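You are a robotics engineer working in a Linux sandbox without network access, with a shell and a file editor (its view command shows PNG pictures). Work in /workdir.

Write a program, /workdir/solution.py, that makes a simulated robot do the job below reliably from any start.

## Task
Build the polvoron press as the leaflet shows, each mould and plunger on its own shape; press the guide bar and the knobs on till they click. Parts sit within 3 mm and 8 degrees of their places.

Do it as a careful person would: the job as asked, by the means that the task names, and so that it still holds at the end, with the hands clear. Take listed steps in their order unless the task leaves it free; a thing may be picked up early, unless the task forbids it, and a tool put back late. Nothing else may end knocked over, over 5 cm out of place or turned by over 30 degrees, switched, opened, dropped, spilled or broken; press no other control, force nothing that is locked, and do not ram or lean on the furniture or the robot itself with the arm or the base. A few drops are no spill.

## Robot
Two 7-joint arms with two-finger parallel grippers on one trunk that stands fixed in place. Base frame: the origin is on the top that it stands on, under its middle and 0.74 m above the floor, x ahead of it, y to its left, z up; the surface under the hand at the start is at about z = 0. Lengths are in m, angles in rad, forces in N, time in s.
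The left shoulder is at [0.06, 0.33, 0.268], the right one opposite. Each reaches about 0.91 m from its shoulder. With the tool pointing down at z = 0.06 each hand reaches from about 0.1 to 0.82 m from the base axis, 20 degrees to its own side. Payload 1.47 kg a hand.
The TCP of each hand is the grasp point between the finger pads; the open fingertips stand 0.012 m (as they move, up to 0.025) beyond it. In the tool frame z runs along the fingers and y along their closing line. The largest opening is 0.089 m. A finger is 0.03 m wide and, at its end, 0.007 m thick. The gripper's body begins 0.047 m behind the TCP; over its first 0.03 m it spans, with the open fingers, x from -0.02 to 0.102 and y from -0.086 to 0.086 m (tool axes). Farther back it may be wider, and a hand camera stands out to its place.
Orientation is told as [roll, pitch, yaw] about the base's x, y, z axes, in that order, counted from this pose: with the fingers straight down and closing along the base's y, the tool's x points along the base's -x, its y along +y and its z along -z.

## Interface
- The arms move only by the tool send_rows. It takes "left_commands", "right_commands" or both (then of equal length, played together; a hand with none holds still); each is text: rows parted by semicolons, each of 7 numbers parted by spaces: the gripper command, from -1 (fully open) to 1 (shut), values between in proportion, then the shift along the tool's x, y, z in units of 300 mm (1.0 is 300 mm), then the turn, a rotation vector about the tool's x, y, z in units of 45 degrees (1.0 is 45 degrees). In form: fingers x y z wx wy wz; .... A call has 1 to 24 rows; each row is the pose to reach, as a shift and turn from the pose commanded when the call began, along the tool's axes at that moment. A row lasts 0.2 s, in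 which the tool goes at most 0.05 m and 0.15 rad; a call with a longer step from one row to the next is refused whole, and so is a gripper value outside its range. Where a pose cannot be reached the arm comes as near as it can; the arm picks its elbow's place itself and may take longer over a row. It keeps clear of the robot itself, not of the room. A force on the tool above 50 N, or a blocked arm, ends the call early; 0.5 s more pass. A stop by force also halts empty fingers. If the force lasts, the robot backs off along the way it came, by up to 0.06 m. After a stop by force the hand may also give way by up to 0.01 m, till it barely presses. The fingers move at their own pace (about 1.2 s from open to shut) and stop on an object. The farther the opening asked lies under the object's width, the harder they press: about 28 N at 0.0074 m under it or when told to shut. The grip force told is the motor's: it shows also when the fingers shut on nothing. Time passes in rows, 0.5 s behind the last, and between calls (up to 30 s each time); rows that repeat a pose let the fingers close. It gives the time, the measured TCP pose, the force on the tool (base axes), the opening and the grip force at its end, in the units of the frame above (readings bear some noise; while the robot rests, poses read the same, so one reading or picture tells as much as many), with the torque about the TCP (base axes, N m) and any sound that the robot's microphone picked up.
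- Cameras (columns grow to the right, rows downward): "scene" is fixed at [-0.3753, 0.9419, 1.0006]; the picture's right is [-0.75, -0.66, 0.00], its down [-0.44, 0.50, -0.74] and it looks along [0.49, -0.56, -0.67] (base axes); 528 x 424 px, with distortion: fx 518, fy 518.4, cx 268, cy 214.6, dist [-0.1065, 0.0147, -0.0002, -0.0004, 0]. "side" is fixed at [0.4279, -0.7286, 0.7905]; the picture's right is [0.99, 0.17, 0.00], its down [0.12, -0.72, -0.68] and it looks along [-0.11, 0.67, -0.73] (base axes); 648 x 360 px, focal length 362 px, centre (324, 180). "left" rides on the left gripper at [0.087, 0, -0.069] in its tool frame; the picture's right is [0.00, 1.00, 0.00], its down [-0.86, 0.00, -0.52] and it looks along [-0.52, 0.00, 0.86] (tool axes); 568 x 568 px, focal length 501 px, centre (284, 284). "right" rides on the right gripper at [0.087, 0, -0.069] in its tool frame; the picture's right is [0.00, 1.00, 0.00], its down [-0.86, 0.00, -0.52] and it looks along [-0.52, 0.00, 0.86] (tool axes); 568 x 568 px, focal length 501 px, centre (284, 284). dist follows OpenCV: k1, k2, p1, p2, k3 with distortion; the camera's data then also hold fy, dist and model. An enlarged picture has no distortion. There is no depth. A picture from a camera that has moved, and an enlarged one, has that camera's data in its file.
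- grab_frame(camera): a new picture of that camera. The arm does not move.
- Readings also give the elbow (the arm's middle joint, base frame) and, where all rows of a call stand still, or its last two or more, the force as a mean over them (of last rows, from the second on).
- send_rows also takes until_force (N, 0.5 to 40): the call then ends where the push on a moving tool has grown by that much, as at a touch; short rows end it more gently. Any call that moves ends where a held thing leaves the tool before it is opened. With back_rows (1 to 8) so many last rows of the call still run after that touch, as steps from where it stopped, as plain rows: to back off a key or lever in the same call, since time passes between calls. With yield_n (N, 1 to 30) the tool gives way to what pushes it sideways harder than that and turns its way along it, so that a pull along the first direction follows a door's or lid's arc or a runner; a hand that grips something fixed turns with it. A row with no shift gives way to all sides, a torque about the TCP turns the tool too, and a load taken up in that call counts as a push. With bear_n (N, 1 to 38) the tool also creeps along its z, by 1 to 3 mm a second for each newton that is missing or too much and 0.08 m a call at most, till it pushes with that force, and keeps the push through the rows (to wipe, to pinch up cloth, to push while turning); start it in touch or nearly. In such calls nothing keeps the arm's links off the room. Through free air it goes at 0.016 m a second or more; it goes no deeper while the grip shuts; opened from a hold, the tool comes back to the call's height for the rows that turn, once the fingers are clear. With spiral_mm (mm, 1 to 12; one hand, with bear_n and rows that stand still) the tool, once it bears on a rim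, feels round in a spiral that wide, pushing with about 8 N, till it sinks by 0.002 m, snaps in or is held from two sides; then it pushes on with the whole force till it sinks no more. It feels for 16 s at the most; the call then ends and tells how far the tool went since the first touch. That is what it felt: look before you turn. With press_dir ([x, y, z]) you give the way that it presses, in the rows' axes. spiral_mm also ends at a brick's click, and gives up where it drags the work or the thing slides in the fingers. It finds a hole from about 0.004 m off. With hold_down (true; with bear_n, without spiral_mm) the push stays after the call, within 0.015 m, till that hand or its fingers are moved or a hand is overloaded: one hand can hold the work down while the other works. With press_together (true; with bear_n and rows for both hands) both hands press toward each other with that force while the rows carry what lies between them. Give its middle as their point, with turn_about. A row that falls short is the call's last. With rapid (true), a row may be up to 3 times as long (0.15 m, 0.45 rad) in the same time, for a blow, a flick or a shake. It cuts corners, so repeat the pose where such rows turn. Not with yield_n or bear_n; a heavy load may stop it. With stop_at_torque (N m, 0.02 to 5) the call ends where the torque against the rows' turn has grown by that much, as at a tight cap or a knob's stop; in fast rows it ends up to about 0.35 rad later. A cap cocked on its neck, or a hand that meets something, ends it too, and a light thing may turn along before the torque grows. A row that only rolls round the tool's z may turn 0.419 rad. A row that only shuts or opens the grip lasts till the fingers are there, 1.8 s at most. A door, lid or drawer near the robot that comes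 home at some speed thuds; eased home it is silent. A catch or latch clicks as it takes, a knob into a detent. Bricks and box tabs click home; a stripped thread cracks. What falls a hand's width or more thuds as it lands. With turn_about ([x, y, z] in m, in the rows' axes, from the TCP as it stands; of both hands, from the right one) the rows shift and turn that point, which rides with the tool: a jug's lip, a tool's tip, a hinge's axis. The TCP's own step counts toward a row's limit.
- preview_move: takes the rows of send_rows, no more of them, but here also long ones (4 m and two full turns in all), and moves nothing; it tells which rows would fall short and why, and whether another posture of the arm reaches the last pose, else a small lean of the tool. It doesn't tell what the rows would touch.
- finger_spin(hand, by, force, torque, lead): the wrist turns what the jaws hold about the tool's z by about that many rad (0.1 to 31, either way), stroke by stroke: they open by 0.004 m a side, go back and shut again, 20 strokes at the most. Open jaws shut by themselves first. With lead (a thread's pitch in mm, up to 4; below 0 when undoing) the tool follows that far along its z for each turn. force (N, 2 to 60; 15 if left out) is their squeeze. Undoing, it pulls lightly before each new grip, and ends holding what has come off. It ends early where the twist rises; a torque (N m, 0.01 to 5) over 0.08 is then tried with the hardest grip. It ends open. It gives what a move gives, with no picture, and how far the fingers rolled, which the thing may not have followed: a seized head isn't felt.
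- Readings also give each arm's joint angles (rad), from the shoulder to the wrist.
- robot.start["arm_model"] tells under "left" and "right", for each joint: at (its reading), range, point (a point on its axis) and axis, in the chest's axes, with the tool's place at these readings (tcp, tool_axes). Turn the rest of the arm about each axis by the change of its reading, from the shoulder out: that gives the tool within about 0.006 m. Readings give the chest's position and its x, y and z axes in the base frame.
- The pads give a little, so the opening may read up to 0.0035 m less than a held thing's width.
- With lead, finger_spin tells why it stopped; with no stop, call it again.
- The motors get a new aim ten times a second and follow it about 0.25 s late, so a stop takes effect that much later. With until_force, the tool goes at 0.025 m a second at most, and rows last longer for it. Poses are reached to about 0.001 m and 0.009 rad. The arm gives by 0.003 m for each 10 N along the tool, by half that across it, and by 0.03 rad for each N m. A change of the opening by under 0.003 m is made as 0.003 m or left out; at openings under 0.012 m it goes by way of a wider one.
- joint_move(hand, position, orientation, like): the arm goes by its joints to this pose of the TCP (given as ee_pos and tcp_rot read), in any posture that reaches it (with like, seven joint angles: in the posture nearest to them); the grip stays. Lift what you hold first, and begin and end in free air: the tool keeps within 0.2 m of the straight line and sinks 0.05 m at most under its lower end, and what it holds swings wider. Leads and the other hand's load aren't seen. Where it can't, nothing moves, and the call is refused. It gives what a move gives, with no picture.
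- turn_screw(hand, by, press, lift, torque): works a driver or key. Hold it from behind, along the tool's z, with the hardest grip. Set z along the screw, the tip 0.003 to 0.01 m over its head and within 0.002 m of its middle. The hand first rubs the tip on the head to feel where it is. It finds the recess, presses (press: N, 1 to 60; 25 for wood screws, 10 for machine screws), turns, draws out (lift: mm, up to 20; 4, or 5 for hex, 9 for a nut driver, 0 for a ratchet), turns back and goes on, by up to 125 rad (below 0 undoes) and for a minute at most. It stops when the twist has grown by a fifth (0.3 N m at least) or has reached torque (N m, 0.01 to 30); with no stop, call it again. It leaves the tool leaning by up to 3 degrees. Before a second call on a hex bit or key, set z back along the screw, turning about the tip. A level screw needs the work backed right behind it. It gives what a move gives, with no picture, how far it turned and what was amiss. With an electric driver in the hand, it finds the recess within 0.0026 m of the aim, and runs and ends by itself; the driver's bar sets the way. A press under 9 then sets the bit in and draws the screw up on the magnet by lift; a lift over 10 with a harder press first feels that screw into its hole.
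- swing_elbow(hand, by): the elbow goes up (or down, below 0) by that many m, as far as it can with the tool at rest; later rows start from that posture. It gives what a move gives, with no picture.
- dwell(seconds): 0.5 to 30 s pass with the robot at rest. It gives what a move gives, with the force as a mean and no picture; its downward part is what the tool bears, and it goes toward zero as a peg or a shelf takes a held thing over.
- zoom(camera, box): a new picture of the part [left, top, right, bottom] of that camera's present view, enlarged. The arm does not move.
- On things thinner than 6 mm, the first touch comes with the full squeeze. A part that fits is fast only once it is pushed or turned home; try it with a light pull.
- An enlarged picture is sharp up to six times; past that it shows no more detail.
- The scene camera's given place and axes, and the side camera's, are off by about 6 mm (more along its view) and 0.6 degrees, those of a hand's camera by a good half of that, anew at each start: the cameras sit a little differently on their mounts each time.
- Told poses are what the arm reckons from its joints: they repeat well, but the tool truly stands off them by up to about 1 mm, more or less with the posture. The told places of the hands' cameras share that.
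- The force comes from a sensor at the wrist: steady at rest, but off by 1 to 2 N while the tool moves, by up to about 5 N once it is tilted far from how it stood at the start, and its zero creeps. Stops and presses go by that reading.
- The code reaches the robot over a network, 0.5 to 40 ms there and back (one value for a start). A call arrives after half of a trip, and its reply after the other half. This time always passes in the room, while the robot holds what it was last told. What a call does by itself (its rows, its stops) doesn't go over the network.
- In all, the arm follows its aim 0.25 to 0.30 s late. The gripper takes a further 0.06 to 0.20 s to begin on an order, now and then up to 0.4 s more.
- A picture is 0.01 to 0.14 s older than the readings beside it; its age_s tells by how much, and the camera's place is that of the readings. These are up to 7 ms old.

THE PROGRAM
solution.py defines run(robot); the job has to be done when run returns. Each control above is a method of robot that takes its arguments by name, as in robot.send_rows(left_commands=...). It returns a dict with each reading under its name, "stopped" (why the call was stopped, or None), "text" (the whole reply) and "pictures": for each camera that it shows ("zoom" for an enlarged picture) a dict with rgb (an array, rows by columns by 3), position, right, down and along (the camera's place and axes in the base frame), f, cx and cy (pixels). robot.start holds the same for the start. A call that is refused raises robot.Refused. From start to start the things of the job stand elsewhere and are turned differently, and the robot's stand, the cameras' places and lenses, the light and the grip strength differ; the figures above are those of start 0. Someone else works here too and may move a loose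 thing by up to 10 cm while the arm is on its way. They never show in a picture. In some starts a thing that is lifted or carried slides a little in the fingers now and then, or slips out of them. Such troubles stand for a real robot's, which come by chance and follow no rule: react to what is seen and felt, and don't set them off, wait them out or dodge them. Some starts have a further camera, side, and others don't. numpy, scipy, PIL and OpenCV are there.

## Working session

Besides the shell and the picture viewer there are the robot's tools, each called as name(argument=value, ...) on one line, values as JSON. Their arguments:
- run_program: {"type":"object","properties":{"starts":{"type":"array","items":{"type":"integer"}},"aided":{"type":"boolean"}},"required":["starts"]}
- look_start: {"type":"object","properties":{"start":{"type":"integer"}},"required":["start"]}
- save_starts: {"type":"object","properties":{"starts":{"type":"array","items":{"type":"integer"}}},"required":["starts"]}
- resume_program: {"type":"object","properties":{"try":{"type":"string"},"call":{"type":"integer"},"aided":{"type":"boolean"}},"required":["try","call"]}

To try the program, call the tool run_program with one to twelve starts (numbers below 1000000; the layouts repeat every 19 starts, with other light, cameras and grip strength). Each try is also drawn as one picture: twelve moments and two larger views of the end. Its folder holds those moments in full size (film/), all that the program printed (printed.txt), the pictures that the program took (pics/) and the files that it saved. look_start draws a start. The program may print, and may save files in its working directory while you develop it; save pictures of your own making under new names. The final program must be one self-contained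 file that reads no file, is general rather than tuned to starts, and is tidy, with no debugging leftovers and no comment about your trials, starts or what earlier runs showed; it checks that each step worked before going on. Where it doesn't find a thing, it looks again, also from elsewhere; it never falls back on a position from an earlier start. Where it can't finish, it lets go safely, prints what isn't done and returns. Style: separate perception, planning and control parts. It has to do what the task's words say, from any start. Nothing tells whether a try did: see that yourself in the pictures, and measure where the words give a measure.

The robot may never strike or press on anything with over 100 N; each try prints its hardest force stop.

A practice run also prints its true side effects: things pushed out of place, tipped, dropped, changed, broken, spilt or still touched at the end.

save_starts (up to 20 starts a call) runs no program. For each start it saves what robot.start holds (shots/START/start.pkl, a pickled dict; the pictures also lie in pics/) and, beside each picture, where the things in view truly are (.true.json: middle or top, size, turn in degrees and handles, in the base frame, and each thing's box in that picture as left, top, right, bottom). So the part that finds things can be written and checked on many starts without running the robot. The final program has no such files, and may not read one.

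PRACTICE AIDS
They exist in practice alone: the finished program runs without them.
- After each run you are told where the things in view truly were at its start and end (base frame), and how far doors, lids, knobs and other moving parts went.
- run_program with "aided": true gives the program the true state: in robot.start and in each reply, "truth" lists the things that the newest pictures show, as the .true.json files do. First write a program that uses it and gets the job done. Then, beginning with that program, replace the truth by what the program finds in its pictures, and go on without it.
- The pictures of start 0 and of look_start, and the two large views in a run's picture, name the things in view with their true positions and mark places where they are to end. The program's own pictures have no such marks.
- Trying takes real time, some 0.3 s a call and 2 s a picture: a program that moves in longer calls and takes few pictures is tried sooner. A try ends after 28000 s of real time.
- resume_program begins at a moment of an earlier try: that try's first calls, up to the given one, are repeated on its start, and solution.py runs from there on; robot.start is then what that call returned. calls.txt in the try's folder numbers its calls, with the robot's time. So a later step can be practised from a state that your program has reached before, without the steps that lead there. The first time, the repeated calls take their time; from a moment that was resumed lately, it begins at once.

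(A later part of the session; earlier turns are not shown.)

run_program(starts=[93,100,101,102,103,104,105,106,107,108,109,110], aided=true)

```text
start 93: the program ran to its end; ended at 841 s after 684 calls; force stops 1, the hardest at 50 N; side effects: none; picture: runs/022_start93/film.png
truly, at the start (base frame, m): press bed middle [0.366, -0.109, 0.055], turned -91.0 degrees; round mould middle [0.461, 0.228, 0.016], turned 78.0 degrees; round plunger middle [0.306, -0.402, 0.043], turned -130.0 degrees; square mould middle [0.233, 0.23, 0.016], turned 163.0 degrees; square plunger middle [0.304, -0.325, 0.043], turned -93.0 degrees; oval mould middle [0.473, 0.046, 0.012], turned -115.0 degrees; oval plunger middle [0.222, -0.362, 0.043], turned -49.0 degrees; triangular mould middle [0.243, 0.14, 0.016], turned -97.0 degrees; triangular plunger middle [0.259, -0.241, 0.039], turned 103.0 degrees; six-sided mould middle [0.49, 0.115, 0.016], turned -171.0 degrees; six-sided plunger middle [0.39, -0.397, 0.043], turned -159.0 degrees; red knob middle [0.411, 0.288, 0.014], turned -90.0 degrees; blue knob middle [0.056, 0.215, 0.01], turned -101.0 degrees; yellow knob middle [0.467, 0.288, 0.014], turned -90.0 degrees; green knob middle [0.299, 0.288, 0.014], turned -90.0 degrees; purple knob middle [0.355, 0.288, 0.014], turned -90.0 degrees
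truly, at the end (base frame, m): press bed middle [0.365, -0.109, 0.055], turned -91.0 degrees; round mould middle [0.367, -0.005, 0.032], turned 44.0 degrees; round plunger middle [0.367, -0.005, 0.064], turned -70.0 degrees; square mould middle [0.367, -0.057, 0.032], turned 89.0 degrees; square plunger middle [0.367, -0.057, 0.064], turned -91.0 degrees; oval mould middle [0.366, -0.109, 0.032], turned -91.0 degrees; oval plunger middle [0.366, -0.109, 0.064], turned -91.0 degrees; triangular mould middle [0.369, -0.161, 0.032], turned -91.0 degrees; six-sided mould middle [0.365, -0.213, 0.032], turned 149.0 degrees; six-sided plunger middle [0.365, -0.213, 0.064], turned -151.0 degrees; red knob middle [0.367, -0.005, 0.103], turned -134.0 degrees; blue knob middle [0.367, -0.057, 0.103], turned -72.0 degrees; yellow knob middle [0.366, -0.109, 0.103], turned -136.0 degrees; green knob middle [0.365, -0.161, 0.103], turned -135.0 degrees; purple knob middle [0.365, -0.213, 0.103], turned -151.0 degrees; guide bar middle [0.365, -0.109, 0.074], turned 89.0 degrees
The press is built.

start 100: the program ran to its end; ended at 727 s after 575 calls; force stops 0; side effects: none; picture: runs/022_start100/film.png
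truly, at the start (base frame, m): press bed middle [0.345, -0.026, 0.055], turned -27.0 degrees; round mould middle [0.326, 0.194, 0.016], turned -34.0 degrees; round plunger middle [0.428, -0.202, 0.039], turned -178.0 degrees; square mould middle [0.237, 0.166, 0.016], turned 16.0 degrees; square plunger middle [0.246, -0.204, 0.039], turned 80.0 degrees; oval mould middle [0.439, 0.251, 0.016], turned -35.0 degrees; oval plunger middle [0.29, -0.342, 0.043], turned 69.0 degrees; triangular mould middle [0.397, 0.183, 0.016], turned -17.0 degrees; triangular plunger middle [0.438, -0.341, 0.043], turned 170.0 degrees; six-sided mould middle [0.264, 0.276, 0.016], turned -139.0 degrees; six-sided plunger middle [0.497, -0.223, 0.039], turned -151.0 degrees; red knob middle [0.411, 0.338, 0.014], turned -90.0 degrees; blue knob middle [0.225, 0.361, 0.014], turned 14.0 degrees; yellow knob middle [0.467, 0.338, 0.014], turned -90.0 degrees; green knob middle [0.299, 0.338, 0.014], turned -90.0 degrees; purple knob middle [0.355, 0.338, 0.014], turned -90.0 degrees
truly, at the end (base frame, m): press bed middle [0.346, -0.026, 0.055], turned -27.0 degrees; round mould middle [0.253, 0.021, 0.032], turned -62.0 degrees; round plunger middle [0.252, 0.022, 0.064], turned -133.0 degrees; square mould middle [0.299, -0.002, 0.032], turned -27.0 degrees; square plunger middle [0.298, -0.003, 0.064], turned 63.0 degrees; oval mould middle [0.345, -0.026, 0.032], turned -27.0 degrees; oval plunger middle [0.345, -0.026, 0.064], turned 153.0 degrees; triangular mould middle [0.394, -0.053, 0.032], turned -148.0 degrees; triangular plunger middle [0.395, -0.053, 0.064], turned -148.0 degrees; six-sided mould middle [0.438, -0.074, 0.032], turned 92.0 degrees; six-sided plunger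 middle [0.439, -0.074, 0.064], turned -147.0 degrees; red knob middle [0.252, 0.022, 0.103], turned -145.0 degrees; blue knob middle [0.298, -0.003, 0.103], turned -42.0 degrees; yellow knob middle [0.345, -0.026, 0.103], turned -150.0 degrees; green knob middle [0.393, -0.05, 0.103], turned -147.0 degrees; purple knob middle [0.439, -0.074, 0.103], turned -129.0 degrees
The square mould: it is not where it was.
The press is built.

start 101: the program ran to its end; ended at 657 s after 546 calls; force stops 0; side effects: none; picture: runs/022_start101/film.png
truly, at the start (base frame, m): press bed middle [0.361, -0.009, 0.055], turned -88.0 degrees; round mould middle [0.254, 0.207, 0.016], turned 158.0 degrees; round plunger middle [0.249, -0.337, 0.043], turned 162.0 degrees; square mould middle [0.217, 0.272, 0.016], turned 175.0 degrees; square plunger middle [0.311, -0.23, 0.043], turned -116.0 degrees; oval mould middle [0.453, 0.229, 0.016], turned -67.0 degrees; oval plunger middle [0.142, -0.229, 0.039], turned -38.0 degrees; triangular mould middle [0.383, 0.235, 0.016], turned -46.0 degrees; triangular plunger middle [0.375, -0.327, 0.043], turned 143.0 degrees; six-sided mould middle [0.305, 0.31, 0.016], turned -75.0 degrees; six-sided plunger middle [0.402, -0.267, 0.043], turned -85.0 degrees; red knob middle [0.411, 0.388, 0.014], turned -90.0 degrees; blue knob middle [0.22, 0.353, 0.014], turned -32.0 degrees; yellow knob middle [0.467, 0.388, 0.014], turned -90.0 degrees; green knob middle [0.299, 0.388, 0.014], turned -90.0 degrees; purple knob middle [0.355, 0.388, 0.014], turned -90.0 degrees
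truly, at the end (base frame, m): press bed middle [0.361, -0.01, 0.055], turned -88.0 degrees; round mould middle [0.357, 0.094, 0.032], turned 145.0 degrees; round plunger middle [0.357, 0.094, 0.064], turned -135.0 degrees; square mould middle [0.359, 0.042, 0.032], turned 92.0 degrees; square plunger middle [0.36, 0.042, 0.064], turned -88.0 degrees; oval mould middle [0.361, -0.009, 0.032], turned -88.0 degrees; oval plunger middle [0.36, -0.009, 0.064], turned -87.0 degrees; triangular mould middle [0.367, -0.061, 0.032], turned -89.0 degrees; triangular plunger middle [0.361, -0.064, 0.064], turned 151.0 degrees; six-sided mould middle [0.365, -0.114, 0.032], turned -28.0 degrees; six-sided plunger middle [0.365, -0.114, 0.064], turned -28.0 degrees; red knob middle [0.357, 0.094, 0.103], turned -133.0 degrees; blue knob middle [0.36, 0.042, 0.103], turned -89.0 degrees; yellow knob middle [0.36, -0.009, 0.103], turned -178.0 degrees; green knob middle [0.363, -0.061, 0.103], turned -148.0 degrees; purple knob middle [0.365, -0.114, 0.103], turned -164.0 degrees
The press is built.

start 102: the program ran to its end; ended at 838 s after 638 calls; force stops 0; side effects: none; picture: runs/022_start102/film.png
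truly, at the start (base frame, m): press bed middle [0.332, 0.133, 0.055], turned -175.0 degrees; round mould middle [0.482, 0.495, 0.016], turned 97.0 degrees; round plunger middle [0.484, 0.028, 0.039], turned -117.0 degrees; square mould middle [0.211, 0.349, 0.012], turned -150.0 degrees; square plunger middle [0.374, -0.037, 0.043], turned -92.0 degrees; oval mould middle [0.468, 0.428, 0.016], turned -12.0 degrees; oval plunger middle [0.115, -0.009, 0.039], turned -40.0 degrees; triangular mould middle [0.437, 0.329, 0.012], turned 110.0 degrees; triangular plunger middle [0.426, -0.022, 0.043], turned 105.0 degrees; six-sided mould middle [0.245, 0.484, 0.016], turned 128.0 degrees; six-sided plunger middle [0.476, -0.123, 0.043], turned -94.0 degrees; red knob middle [0.411, 0.588, 0.014], turned -90.0 degrees; blue knob middle [0.13, 0.642, 0.01], turned -130.0 degrees; yellow knob middle [0.467, 0.588, 0.014], turned -90.0 degrees; green knob middle [0.299, 0.588, 0.014], turned -90.0 degrees; purple knob middle [0.355, 0.588, 0.014], turned -90.0 degrees
truly, at the end (base frame, m): press bed middle [0.332, 0.133, 0.055], turned -175.0 degrees; round mould middle [0.436, 0.141, 0.032], turned -19.0 degrees; round plunger middle [0.436, 0.141, 0.064], turned -112.0 degrees; square mould middle [0.384, 0.137, 0.032], turned 4.0 degrees; square plunger middle [0.383, 0.137, 0.064], turned -86.0 degrees; oval mould middle [0.332, 0.133, 0.032], turned 6.0 degrees; oval plunger middle [0.331, 0.133, 0.064], turned 5.0 degrees; triangular mould middle [0.277, 0.13, 0.032], turned 64.0 degrees; triangular plunger middle [0.281, 0.124, 0.064], turned -176.0 degrees; six-sided mould middle [0.228, 0.124, 0.032], turned 65.0 degrees; six-sided plunger middle [0.228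, 0.125, 0.064], turned -115.0 degrees; red knob middle [0.436, 0.141, 0.103], turned -145.0 degrees; blue knob middle [0.383, 0.137, 0.103], turned 127.0 degrees; yellow knob middle [0.331, 0.133, 0.103], turned -160.0 degrees; green knob middle [0.28, 0.128, 0.103], turned -173.0 degrees; purple knob middle [0.228, 0.125, 0.103], turned -175.0 degrees
The triangular plunger: it slipped out of the fingers.
The press is built.

start 103: the program ran to its end; ended at 741 s after 602 calls; force stops 0; side effects: none; picture: runs/022_start103/film.png
truly, at the start (base frame, m): press bed middle [0.319, -0.144, 0.055], turned -5.0 degrees; round mould middle [0.446, 0.118, 0.016], turned 39.0 degrees; round plunger middle [0.314, -0.421, 0.043], turned 44.0 degrees; square mould middle [0.321, 0.122, 0.016], turned -103.0 degrees; square plunger middle [0.473, -0.307, 0.043], turned 1.0 degrees; oval mould middle [0.438, 0.221, 0.016], turned 111.0 degrees; oval plunger middle [0.296, -0.361, 0.043], turned 149.0 degrees; triangular mould middle [0.295, 0.029, 0.012], turned -134.0 degrees; triangular plunger middle [0.475, -0.408, 0.043], turned -10.0 degrees; six-sided mould middle [0.274, 0.216, 0.016], turned 43.0 degrees; six-sided plunger middle [0.395, -0.361, 0.043], turned 27.0 degrees; red knob middle [0.411, 0.288, 0.014], turned -90.0 degrees; blue knob middle [0.083, 0.217, 0.01], turned -119.0 degrees; yellow knob middle [0.467, 0.288, 0.014], turned -90.0 degrees; green knob middle [0.299, 0.288, 0.014], turned -90.0 degrees; purple knob middle [0.355, 0.288, 0.014], turned -90.0 degrees
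truly, at the end (base frame, m): press bed middle [0.319, -0.145, 0.055], turned -5.0 degrees; round mould middle [0.216, -0.136, 0.032], turned -5.0 degrees; round plunger middle [0.216, -0.136, 0.064], turned 114.0 degrees; square mould middle [0.268, -0.14, 0.032], turned -95.0 degrees; square plunger middle [0.268, -0.14, 0.064], turned -5.0 degrees; oval mould middle [0.32, -0.145, 0.032], turned -4.0 degrees; oval plunger middle [0.32, -0.145, 0.064], turned 175.0 degrees; triangular mould middle [0.375, -0.152, 0.032], turned -125.0 degrees; triangular plunger middle [0.372, -0.146, 0.064], turned -5.0 degrees; six-sided mould middle [0.423, -0.154, 0.032], turned -65.0 degrees; six-sided plunger middle [0.423, -0.154, 0.064], turned 55.0 degrees; red knob middle [0.216, -0.136, 0.103], turned -156.0 degrees; blue knob middle [0.268, -0.14, 0.103], turned -110.0 degrees; yellow knob middle [0.32, -0.145, 0.103], turned -140.0 degrees; green knob middle [0.372, -0.15, 0.103], turned -140.0 degrees; purple knob middle [0.423, -0.154, 0.103], turned -140.0 degrees
The round mould: it is not where it was.
The press is built.

start 104: the program ran to its end; ended at 734 s after 582 calls; force stops 1, the hardest at 50 N; side effects: none; picture: runs/022_start104/film.png
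truly, at the start (base frame, m): press bed middle [0.351, -0.125, 0.055], turned -5.0 degrees; round mould middle [0.32, 0.205, 0.016], turned 174.0 degrees; round plunger middle [0.455, -0.248, 0.039], turned -132.0 degrees; square mould middle [0.24, 0.107, 0.016], turned -42.0 degrees; square plunger middle [0.488, -0.351, 0.043], turned -38.0 degrees; oval mould middle [0.245, 0.193, 0.016], turned -32.0 degrees; oval plunger middle [0.281, -0.365, 0.043], turned 56.0 degrees; triangular mould middle [0.444, 0.032, 0.012], turned 169.0 degrees; triangular plunger middle [0.469, -0.438, 0.043], turned -132.0 degrees; six-sided mould middle [0.36, 0.134, 0.016], turned -52.0 degrees; six-sided plunger middle [0.39, -0.334, 0.043], turned 39.0 degrees; red knob middle [0.411, 0.288, 0.014], turned -90.0 degrees; blue knob middle [0.117, 0.232, 0.01], turned 137.0 degrees; yellow knob middle [0.467, 0.288, 0.014], turned -90.0 degrees; green knob middle [0.299, 0.288, 0.014], turned -90.0 degrees; purple knob middle [0.355, 0.288, 0.014], turned -90.0 degrees
truly, at the end (base frame, m): press bed middle [0.351, -0.124, 0.055], turned -6.0 degrees; round mould middle [0.248, -0.114, 0.032], turned 139.0 degrees; round plunger middle [0.248, -0.114, 0.064], turned -92.0 degrees; square mould middle [0.299, -0.118, 0.032], turned -96.0 degrees; square plunger middle [0.299, -0.119, 0.064], turned -6.0 degrees; oval mould middle [0.35, -0.124, 0.032], turned -6.0 degrees; oval plunger middle [0.35, -0.125, 0.064], turned 174.0 degrees; triangular mould middle [0.399, -0.131, 0.032], turned 114.0 degrees; triangular plunger middle [0.407, -0.132, 0.064], turned -126.0 degrees; six-sided mould middle [0.455, -0.134, 0.032], turned -66.0 degrees; six-sided plunger middle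 [0.455, -0.134, 0.064], turned 54.0 degrees; red knob middle [0.248, -0.114, 0.103], turned -155.0 degrees; blue knob middle [0.299, -0.119, 0.103], turned 132.0 degrees; yellow knob middle [0.35, -0.125, 0.103], turned -140.0 degrees; green knob middle [0.404, -0.129, 0.103], turned -138.0 degrees; purple knob middle [0.455, -0.134, 0.103], turned -140.0 degrees
The press is built.

start 105: the program ran to its end; ended at 786 s after 610 calls; force stops 0; side effects: none; picture: runs/022_start105/film.png
truly, at the start (base frame, m): press bed middle [0.328, -0.226, 0.055], turned 176.0 degrees; round mould middle [0.43, 0.009, 0.016], turned -122.0 degrees; round plunger middle [0.302, -0.493, 0.043], turned 170.0 degrees; square mould middle [0.297, 0.09, 0.016], turned 147.0 degrees; square plunger middle [0.352, -0.429, 0.043], turned 122.0 degrees; oval mould middle [0.225, 0.111, 0.016], turned 128.0 degrees; oval plunger middle [0.212, -0.464, 0.043], turned -133.0 degrees; triangular mould middle [0.407, 0.119, 0.016], turned -119.0 degrees; triangular plunger middle [0.418, -0.466, 0.043], turned 46.0 degrees; six-sided mould middle [0.353, 0.014, 0.016], turned -25.0 degrees; six-sided plunger middle [0.485, -0.346, 0.039], turned -76.0 degrees; red knob middle [0.411, 0.188, 0.014], turned -90.0 degrees; blue knob middle [0.085, 0.197, 0.01], turned 80.0 degrees; yellow knob middle [0.467, 0.188, 0.014], turned -90.0 degrees; green knob middle [0.299, 0.188, 0.014], turned -90.0 degrees; purple knob middle [0.355, 0.188, 0.014], turned -90.0 degrees
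truly, at the end (base frame, m): press bed middle [0.328, -0.227, 0.055], turned 176.0 degrees; round mould middle [0.432, -0.234, 0.032], turned -157.0 degrees; round plunger middle [0.433, -0.235, 0.064], turned -151.0 degrees; square mould middle [0.381, -0.231, 0.032], turned 86.0 degrees; square plunger middle [0.381, -0.231, 0.064], turned 177.0 degrees; oval mould middle [0.329, -0.227, 0.032], turned 176.0 degrees; oval plunger middle [0.329, -0.227, 0.064], turned -4.0 degrees; triangular mould middle [0.281, -0.221, 0.032], turned -64.0 degrees; triangular plunger middle [0.274, -0.221, 0.064], turned 56.0 degrees; six-sided mould middle [0.225, -0.219, 0.032], turned -65.0 degrees; six-sided plunger middle [0.224, -0.22, 0.064], turned -125.0 degrees; red knob middle [0.433, -0.235, 0.103], turned -125.0 degrees; blue knob middle [0.381, -0.231, 0.103], turned 166.0 degrees; yellow knob middle [0.329, -0.227, 0.103], turned -140.0 degrees; green knob middle [0.277, -0.223, 0.103], turned -124.0 degrees; purple knob middle [0.224, -0.22, 0.103], turned 147.0 degrees
The press is built.

start 106: the program ran to its end; ended at 759 s after 598 calls; force stops 0; side effects: none; picture: runs/022_start106/film.png
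truly, at the start (base frame, m): press bed middle [0.339, -0.202, 0.055], turned 54.0 degrees; round mould middle [0.485, 0.024, 0.016], turned -45.0 degrees; round plunger middle [0.265, -0.535, 0.043], turned 110.0 degrees; square mould middle [0.229, 0.117, 0.016], turned 15.0 degrees; square plunger middle [0.414, -0.421, 0.043], turned 151.0 degrees; oval mould middle [0.44, 0.112, 0.016], turned 53.0 degrees; oval plunger middle [0.168, -0.477, 0.039], turned -94.0 degrees; triangular mould middle [0.365, 0.001, 0.016], turned 110.0 degrees; triangular plunger middle [0.357, -0.522, 0.043], turned -1.0 degrees; six-sided mould middle [0.339, 0.091, 0.016], turned 118.0 degrees; six-sided plunger middle [0.313, -0.465, 0.043], turned 160.0 degrees; red knob middle [0.411, 0.188, 0.014], turned -90.0 degrees; blue knob middle [0.122, 0.212, 0.01], turned 120.0 degrees; yellow knob middle [0.467, 0.188, 0.014], turned -90.0 degrees; green knob middle [0.299, 0.188, 0.014], turned -90.0 degrees; purple knob middle [0.355, 0.188, 0.014], turned -90.0 degrees
truly, at the end (base frame, m): press bed middle [0.34, -0.202, 0.055], turned 54.0 degrees; round mould middle [0.279, -0.286, 0.032], turned -65.0 degrees; round plunger middle [0.279, -0.287, 0.064], turned 165.0 degrees; square mould middle [0.309, -0.244, 0.032], turned -35.0 degrees; square plunger middle [0.309, -0.245, 0.064], turned 145.0 degrees; oval mould middle [0.34, -0.202, 0.032], turned 55.0 degrees; oval plunger middle [0.34, -0.202, 0.064], turned 55.0 degrees; triangular mould middle [0.367, -0.157, 0.032], turned 54.0 degrees; triangular plunger middle [0.367, -0.157, 0.064], turned 54.0 degrees; six-sided mould middle [0.401, -0.117, 0.032], turned 114.0 degrees; six-sided plunger middle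 [0.401, -0.117, 0.064], turned -125.0 degrees; red knob middle [0.279, -0.287, 0.103], turned -140.0 degrees; blue knob middle [0.309, -0.245, 0.103], turned -169.0 degrees; yellow knob middle [0.34, -0.202, 0.103], turned -140.0 degrees; green knob middle [0.37, -0.159, 0.103], turned -126.0 degrees; purple knob middle [0.401, -0.117, 0.103], turned -111.0 degrees
The oval mould: it is not where it was.
The press is built.

start 107: the program ran to its end; ended at 688 s after 562 calls; force stops 0; side effects: none; picture: runs/022_start107/film.png
truly, at the start (base frame, m): press bed middle [0.329, -0.047, 0.055], turned 2.0 degrees; round mould middle [0.427, 0.122, 0.016], turned 102.0 degrees; round plunger middle [0.217, -0.243, 0.039], turned -13.0 degrees; square mould middle [0.371, 0.207, 0.016], turned -14.0 degrees; square plunger middle [0.331, -0.322, 0.043], turned -123.0 degrees; oval mould middle [0.474, 0.204, 0.016], turned 63.0 degrees; oval plunger middle [0.249, -0.307, 0.043], turned -110.0 degrees; triangular mould middle [0.341, 0.115, 0.016], turned 61.0 degrees; triangular plunger middle [0.339, -0.412, 0.043], turned 138.0 degrees; six-sided mould middle [0.237, 0.229, 0.016], turned -158.0 degrees; six-sided plunger middle [0.449, -0.248, 0.039], turned 155.0 degrees; red knob middle [0.411, 0.288, 0.014], turned -90.0 degrees; blue knob middle [0.076, 0.189, 0.01], turned 179.0 degrees; yellow knob middle [0.467, 0.288, 0.014], turned -90.0 degrees; green knob middle [0.299, 0.288, 0.014], turned -90.0 degrees; purple knob middle [0.355, 0.288, 0.014], turned -90.0 degrees
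truly, at the end (base frame, m): press bed middle [0.329, -0.047, 0.055], turned 2.0 degrees; round mould middle [0.225, -0.051, 0.032], turned 61.0 degrees; round plunger middle [0.225, -0.051, 0.064], turned -10.0 degrees; square mould middle [0.277, -0.049, 0.032], turned -88.0 degrees; square plunger middle [0.278, -0.049, 0.064], turned -87.0 degrees; oval mould middle [0.329, -0.047, 0.032], turned 2.0 degrees; oval plunger middle [0.33, -0.048, 0.064], turned 2.0 degrees; triangular mould middle [0.381, -0.041, 0.032], turned 2.0 degrees; triangular plunger middle [0.385, -0.047, 0.064], turned -117.0 degrees; six-sided mould middle [0.433, -0.043, 0.032], turned 122.0 degrees; six-sided plunger middle [0.434, -0.043, 0.064], turned -177.0 degrees; red knob middle [0.225, -0.051, 0.103], turned -147.0 degrees; blue knob middle [0.278, -0.049, 0.103], turned -162.0 degrees; yellow knob middle [0.33, -0.048, 0.103], turned -148.0 degrees; green knob middle [0.382, -0.045, 0.103], turned -132.0 degrees; purple knob middle [0.434, -0.043, 0.103], turned -132.0 degrees
The press is built.

start 108: the program ran to its end; ended at 699 s after 562 calls; force stops 0; side effects: none; picture: runs/022_start108/film.png
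truly, at the start (base frame, m): press bed middle [0.371, -0.1, 0.055], turned -95.0 degrees; round mould middle [0.455, 0.135, 0.016], turned -90.0 degrees; round plunger middle [0.224, -0.244, 0.039], turned 58.0 degrees; square mould middle [0.233, 0.039, 0.012], turned -54.0 degrees; square plunger middle [0.47, -0.424, 0.043], turned 24.0 degrees; oval mould middle [0.225, 0.154, 0.016], turned 105.0 degrees; oval plunger middle [0.24, -0.384, 0.043], turned 134.0 degrees; triangular mould middle [0.327, 0.12, 0.016], turned -171.0 degrees; triangular plunger middle [0.466, -0.33, 0.043], turned 0.0 degrees; six-sided mould middle [0.394, 0.108, 0.016], turned -32.0 degrees; six-sided plunger middle [0.302, -0.368, 0.043], turned 27.0 degrees; red knob middle [0.411, 0.288, 0.014], turned -90.0 degrees; blue knob middle [0.234, 0.299, 0.014], turned 65.0 degrees; yellow knob middle [0.467, 0.288, 0.014], turned -90.0 degrees; green knob middle [0.299, 0.288, 0.014], turned -90.0 degrees; purple knob middle [0.355, 0.288, 0.014], turned -90.0 degrees
truly, at the end (base frame, m): press bed middle [0.371, -0.1, 0.055], turned -95.0 degrees; round mould middle [0.38, 0.004, 0.032], turned -110.0 degrees; round plunger middle [0.38, 0.004, 0.064], turned 83.0 degrees; square mould middle [0.376, -0.048, 0.032], turned -95.0 degrees; square plunger middle [0.376, -0.048, 0.064], turned 85.0 degrees; oval mould middle [0.371, -0.099, 0.032], turned 85.0 degrees; oval plunger middle [0.371, -0.099, 0.064], turned -96.0 degrees; triangular mould middle [0.37, -0.152, 0.032], turned -95.0 degrees; triangular plunger middle [0.365, -0.148, 0.064], turned 25.0 degrees; six-sided mould middle [0.362, -0.204, 0.032], turned -35.0 degrees; six-sided plunger middle [0.362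, -0.204, 0.064], turned 85.0 degrees; red knob middle [0.38, 0.004, 0.103], turned -124.0 degrees; blue knob middle [0.376, -0.048, 0.103], turned 15.0 degrees; yellow knob middle [0.371, -0.099, 0.103], turned -140.0 degrees; green knob middle [0.367, -0.152, 0.103], turned -140.0 degrees; purple knob middle [0.362, -0.204, 0.103], turned -137.0 degrees
The press is built.

start 109: the program ran to its end; ended at 652 s after 550 calls; force stops 0; side effects: none; picture: runs/022_start109/film.png
truly, at the start (base frame, m): press bed middle [0.362, -0.007, 0.055], turned -93.0 degrees; round mould middle [0.207, 0.143, 0.012], turned 17.0 degrees; round plunger middle [0.338, -0.324, 0.043], turned 4.0 degrees; square mould middle [0.226, 0.303, 0.016], turned 151.0 degrees; square plunger middle [0.488, -0.159, 0.039], turned 86.0 degrees; oval mould middle [0.447, 0.25, 0.016], turned -12.0 degrees; oval plunger middle [0.123, -0.232, 0.039], turned 63.0 degrees; triangular mould middle [0.311, 0.202, 0.016], turned -120.0 degrees; triangular plunger middle [0.47, -0.305, 0.043], turned -22.0 degrees; six-sided mould middle [0.305, 0.31, 0.016], turned -75.0 degrees; six-sided plunger middle [0.392, -0.314, 0.043], turned -151.0 degrees; red knob middle [0.411, 0.388, 0.014], turned -90.0 degrees; blue knob middle [0.231, 0.425, 0.014], turned -116.0 degrees; yellow knob middle [0.467, 0.388, 0.014], turned -90.0 degrees; green knob middle [0.299, 0.388, 0.014], turned -90.0 degrees; purple knob middle [0.355, 0.388, 0.014], turned -90.0 degrees
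truly, at the end (base frame, m): press bed middle [0.362, -0.007, 0.055], turned -93.0 degrees; round mould middle [0.367, 0.097, 0.032], turned 30.0 degrees; round plunger middle [0.366, 0.097, 0.064], turned 61.0 degrees; square mould middle [0.364, 0.046, 0.032], turned 87.0 degrees; square plunger middle [0.364, 0.046, 0.064], turned 87.0 degrees; oval mould middle [0.362, -0.007, 0.032], turned -93.0 degrees; oval plunger middle [0.363, -0.007, 0.064], turned 87.0 degrees; triangular mould middle [0.364, -0.059, 0.032], turned -93.0 degrees; triangular plunger middle [0.359, -0.056, 0.064], turned 27.0 degrees; six-sided mould middle [0.358, -0.111, 0.032], turned -33.0 degrees; six-sided plunger middle [0.358, -0.111, 0.064], turned -94.0 degrees; red knob middle [0.366, 0.097, 0.103], turned -137.0 degrees; blue knob middle [0.364, 0.046, 0.103], turned 166.0 degrees; yellow knob middle [0.363, -0.007, 0.103], turned -137.0 degrees; green knob middle [0.36, -0.059, 0.103], turned -152.0 degrees; purple knob middle [0.358, -0.111, 0.103], turned -153.0 degrees
The press is built.

start 110: the program ran to its end; ended at 711 s after 583 calls; force stops 1, the hardest at 50 N; side effects: none; picture: runs/022_start110/film.png
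truly, at the start (base frame, m): press bed middle [0.285, -0.105, 0.055], turned 74.0 degrees; round mould middle [0.433, 0.181, 0.016], turned -158.0 degrees; round plunger middle [0.287, -0.401, 0.043], turned 3.0 degrees; square mould middle [0.197, 0.207, 0.016], turned 109.0 degrees; square plunger middle [0.408, -0.419, 0.043], turned 49.0 degrees; oval mould middle [0.355, 0.21, 0.016], turned -30.0 degrees; oval plunger middle [0.201, -0.319, 0.043], turned 109.0 degrees; triangular mould middle [0.36, 0.107, 0.016], turned -74.0 degrees; triangular plunger middle [0.347, -0.409, 0.043], turned 156.0 degrees; six-sided mould middle [0.279, 0.221, 0.016], turned -75.0 degrees; six-sided plunger middle [0.301, -0.316, 0.043], turned -85.0 degrees; red knob middle [0.361, 0.288, 0.014], turned -90.0 degrees; blue knob middle [0.121, 0.177, 0.01], turned 29.0 degrees; yellow knob middle [0.417, 0.288, 0.014], turned -90.0 degrees; green knob middle [0.249, 0.288, 0.014], turned -90.0 degrees; purple knob middle [0.305, 0.288, 0.014], turned -90.0 degrees
truly, at the end (base frame, m): press bed middle [0.285, -0.105, 0.055], turned 74.0 degrees; round mould middle [0.256, -0.205, 0.032], turned 142.0 degrees; round plunger middle [0.256, -0.205, 0.064], turned 63.0 degrees; square mould middle [0.271, -0.155, 0.032], turned 73.0 degrees; square plunger middle [0.271, -0.156, 0.064], turned 73.0 degrees; oval mould middle [0.285, -0.106, 0.032], turned -106.0 degrees; oval plunger middle [0.285, -0.105, 0.064], turned 73.0 degrees; triangular mould middle [0.303, -0.052, 0.032], turned -47.0 degrees; triangular plunger middle [0.301, -0.058, 0.064], turned -167.0 degrees; six-sided mould middle [0.315, -0.005, 0.032], turned -166.0 degrees; six-sided plunger middle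 [0.315, -0.006, 0.064], turned -45.0 degrees; red knob middle [0.256, -0.205, 0.103], turned -152.0 degrees; blue knob middle [0.271, -0.156, 0.103], turned 24.0 degrees; yellow knob middle [0.285, -0.106, 0.103], turned -151.0 degrees; green knob middle [0.3, -0.054, 0.103], turned -136.0 degrees; purple knob middle [0.315, -0.006, 0.103], turned -136.0 degrees
The square mould: it is not where it was.
The press is built.
```

```bash
cd /workdir; for s in 93 104 110; do echo == $s; grep -n -B5 -A3 -E "stop .*(50|overload|force on)" runs/022_start$s/log.txt | grep -v "until\|touch" | cut -c1-170 | tail -14; done; grep -h "stop " runs/022_start*/log.txt | sed 's/.*stop //' | sed 's/[0-9.]\+/N/g' | sort | uniq -c | sort -rn | head; grep -c "" runs/022_start*/log.txt | head -3; grep -h -E "MOVED|REFUSED" runs/022_start*/log.txt | cut -c1-150 | head -20
```

```text
== 93
250:[712s c580]    stop send_rows stopped in row 5 (left hand): the force on the tool changed by as much as was asked; the commanded pose now li
251-[714s c581]   insert 0.8 [ 0.1 -0.2  0.2]
252-[715s c582]   press 14 -0.4 [-2.2  2.9 13.7] False
253-[717s c583]    * send_rows {'heard': 'snap'}
--
265-[747s c608]   line (0.2 0.3 14.2 y-0.1 t0.1)
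266-[750s c610]   insert 0.6 [-0.1  0.5  6.9]
267-[751s c611]   press 14 0.3 [-1.   1.1 14. ] False
268-[753s c612]   press 22 0.0 [-4.   4.5 22.1] False
269-[755s c613]   press 30 -10.6 [-2.   2.2 22.4] False
270:[765s c620]    stop send_rows stopped in row 12 (left hand): the force on the tool changed by as much as was asked; the commanded pose now l
271-[766s c621]    * send_rows {'heard': 'snap'}
272-[766s c621]   press 22 -0.9 [-4.1  2.3 21.4] True
273-[770s c624]   fitted red knob True
== 104
251:[688s c546]    stop send_rows stopped in row 12 (left hand): the force on the tool changed by as much as was asked; the commanded pose now l
252-[690s c547]    * send_rows {'heard': 'snap'}
253-[690s c547]   press 22 0.0 [-5.4  6.  20.9] True
254-[693s c550]   fitted green knob True
--
260-[716s c567]     held 0.98 48 (0.6 0.7 0.1 y-0.1 t1.5)
261-[716s c568]     bed 0.84 645 (351.4 -122.7 -1.4 y-4.7 t0.1)
262-[716s c569]     stem 0.95 [-0.72  1.02  0.16]
263-[722s c573]     held 0.97 48 (0.3 -0.3 0.1 y0.1 t0.1)
264-[722s c573]   line (0.8 -0.2 15.0 y0.3 t0.2)
265:[724s c575]    stop send_rows stopped in row 5 (left hand): the force on the tool changed by as much as was asked; the commanded pose now li
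266-[726s c576]   insert 1.7 [-0.3 -0.9  0.2]
267-[728s c577]   press 14 -0.4 [-1.9  2.2 12.9] False
268-[730s c578]    * send_rows {'heard': 'snap'}
== 110
255-[663s c543]     held 1.0 41 (0.2 0.0 0.1 y-0.1 t0.8)
256-[663s c543]   line (0.5 -0.3 15.0 y-0.1 t1.1)
257:[666s c545]    stop send_rows stopped in row 5 (left hand): the force on the tool changed by as much as was asked; the commanded pose now li
258-[667s c546]   insert 1.7 [ 0.1 -0.4  2. ]
259-[669s c547]    * send_rows {'heard': 'snap'}
260-[669s c547]   press 14 -1.7 [-2.6  3.8 15.2] True
261-[672s c550]   fitted green knob True
262-[672s c550] plan blue knob left 4.61 (123.2 177.8 3.2 y-0.0 t0.0) 120.0 119.0 pitch [-0.35 -0.35] (270.8 -155.0 92.8 y-1.5 t0.0)
263-[682s c557]   confirm 1.0 (121.1 176.7 0.1 y-0.0 t0.0)
264-[686s c560]   confirm 1.0 (121.6 177.1 -0.2 y-0.0 t0.0)
265:[689s c562]    stop send_rows stopped in row 6 (left hand): the force on the tool passed its limit at 50 N (the readings are from after the 
266-[689s c562]    * send_rows {'stopped in row 6 (left hand)': 'the force on the tool passed its limit at 50 N (the readings are from after the stop); the commanded pose
267-[689s c562]   down [0.   0.   0.15] [-0.09 -0.61 -1.61] [ 0.3 -0.6  0.9]
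268-[691s c564]   grip 0.0241 0.0237 27.7 [ 0.  -0.2  0.1]
     81 send_rows stopped in row N (left hand): the force on the tool changed by as much as was asked; the commanded pose now li
     52 send_rows stopped in row N (right hand): the force on the tool changed by as much as was asked; the commanded pose now l
     14 send_rows stopped in row N (right hand): the force on the tool changed by as much as was asked; the commanded pose now 
      8 send_rows stopped in row N (left hand): the force on the tool changed by as much as was asked; the commanded pose now l
      3 send_rows stopped in row N (left hand): the force on the tool passed its limit at N N (the readings are from after the 
      1 send_rows stopped in row N (left hand): the held thing left the tool; the commanded pose is now the measured one
runs/022_start100/log.txt:274
runs/022_start101/log.txt:255
runs/022_start102/log.txt:301
[235s c192]    MOVED square mould [237. 166.  16.] [304. 185.  16.] tilt 0
[105s c93] REFUSED joint_move it found no way there; nothing moved
[430s c357]    MOVED triangular plunger [426. -21.  43.] [429. -26.  43.] tilt 0
[175s c148]    MOVED round mould [446. 118.  16.] [438. 180.  16.] tilt 0
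[104s c85]    MOVED oval mould [440. 112.  16.] [422.  21.  16.] tilt 0
[235s c195]    MOVED square mould [197. 207.  16.] [215. 140.  16.] tilt 0
```

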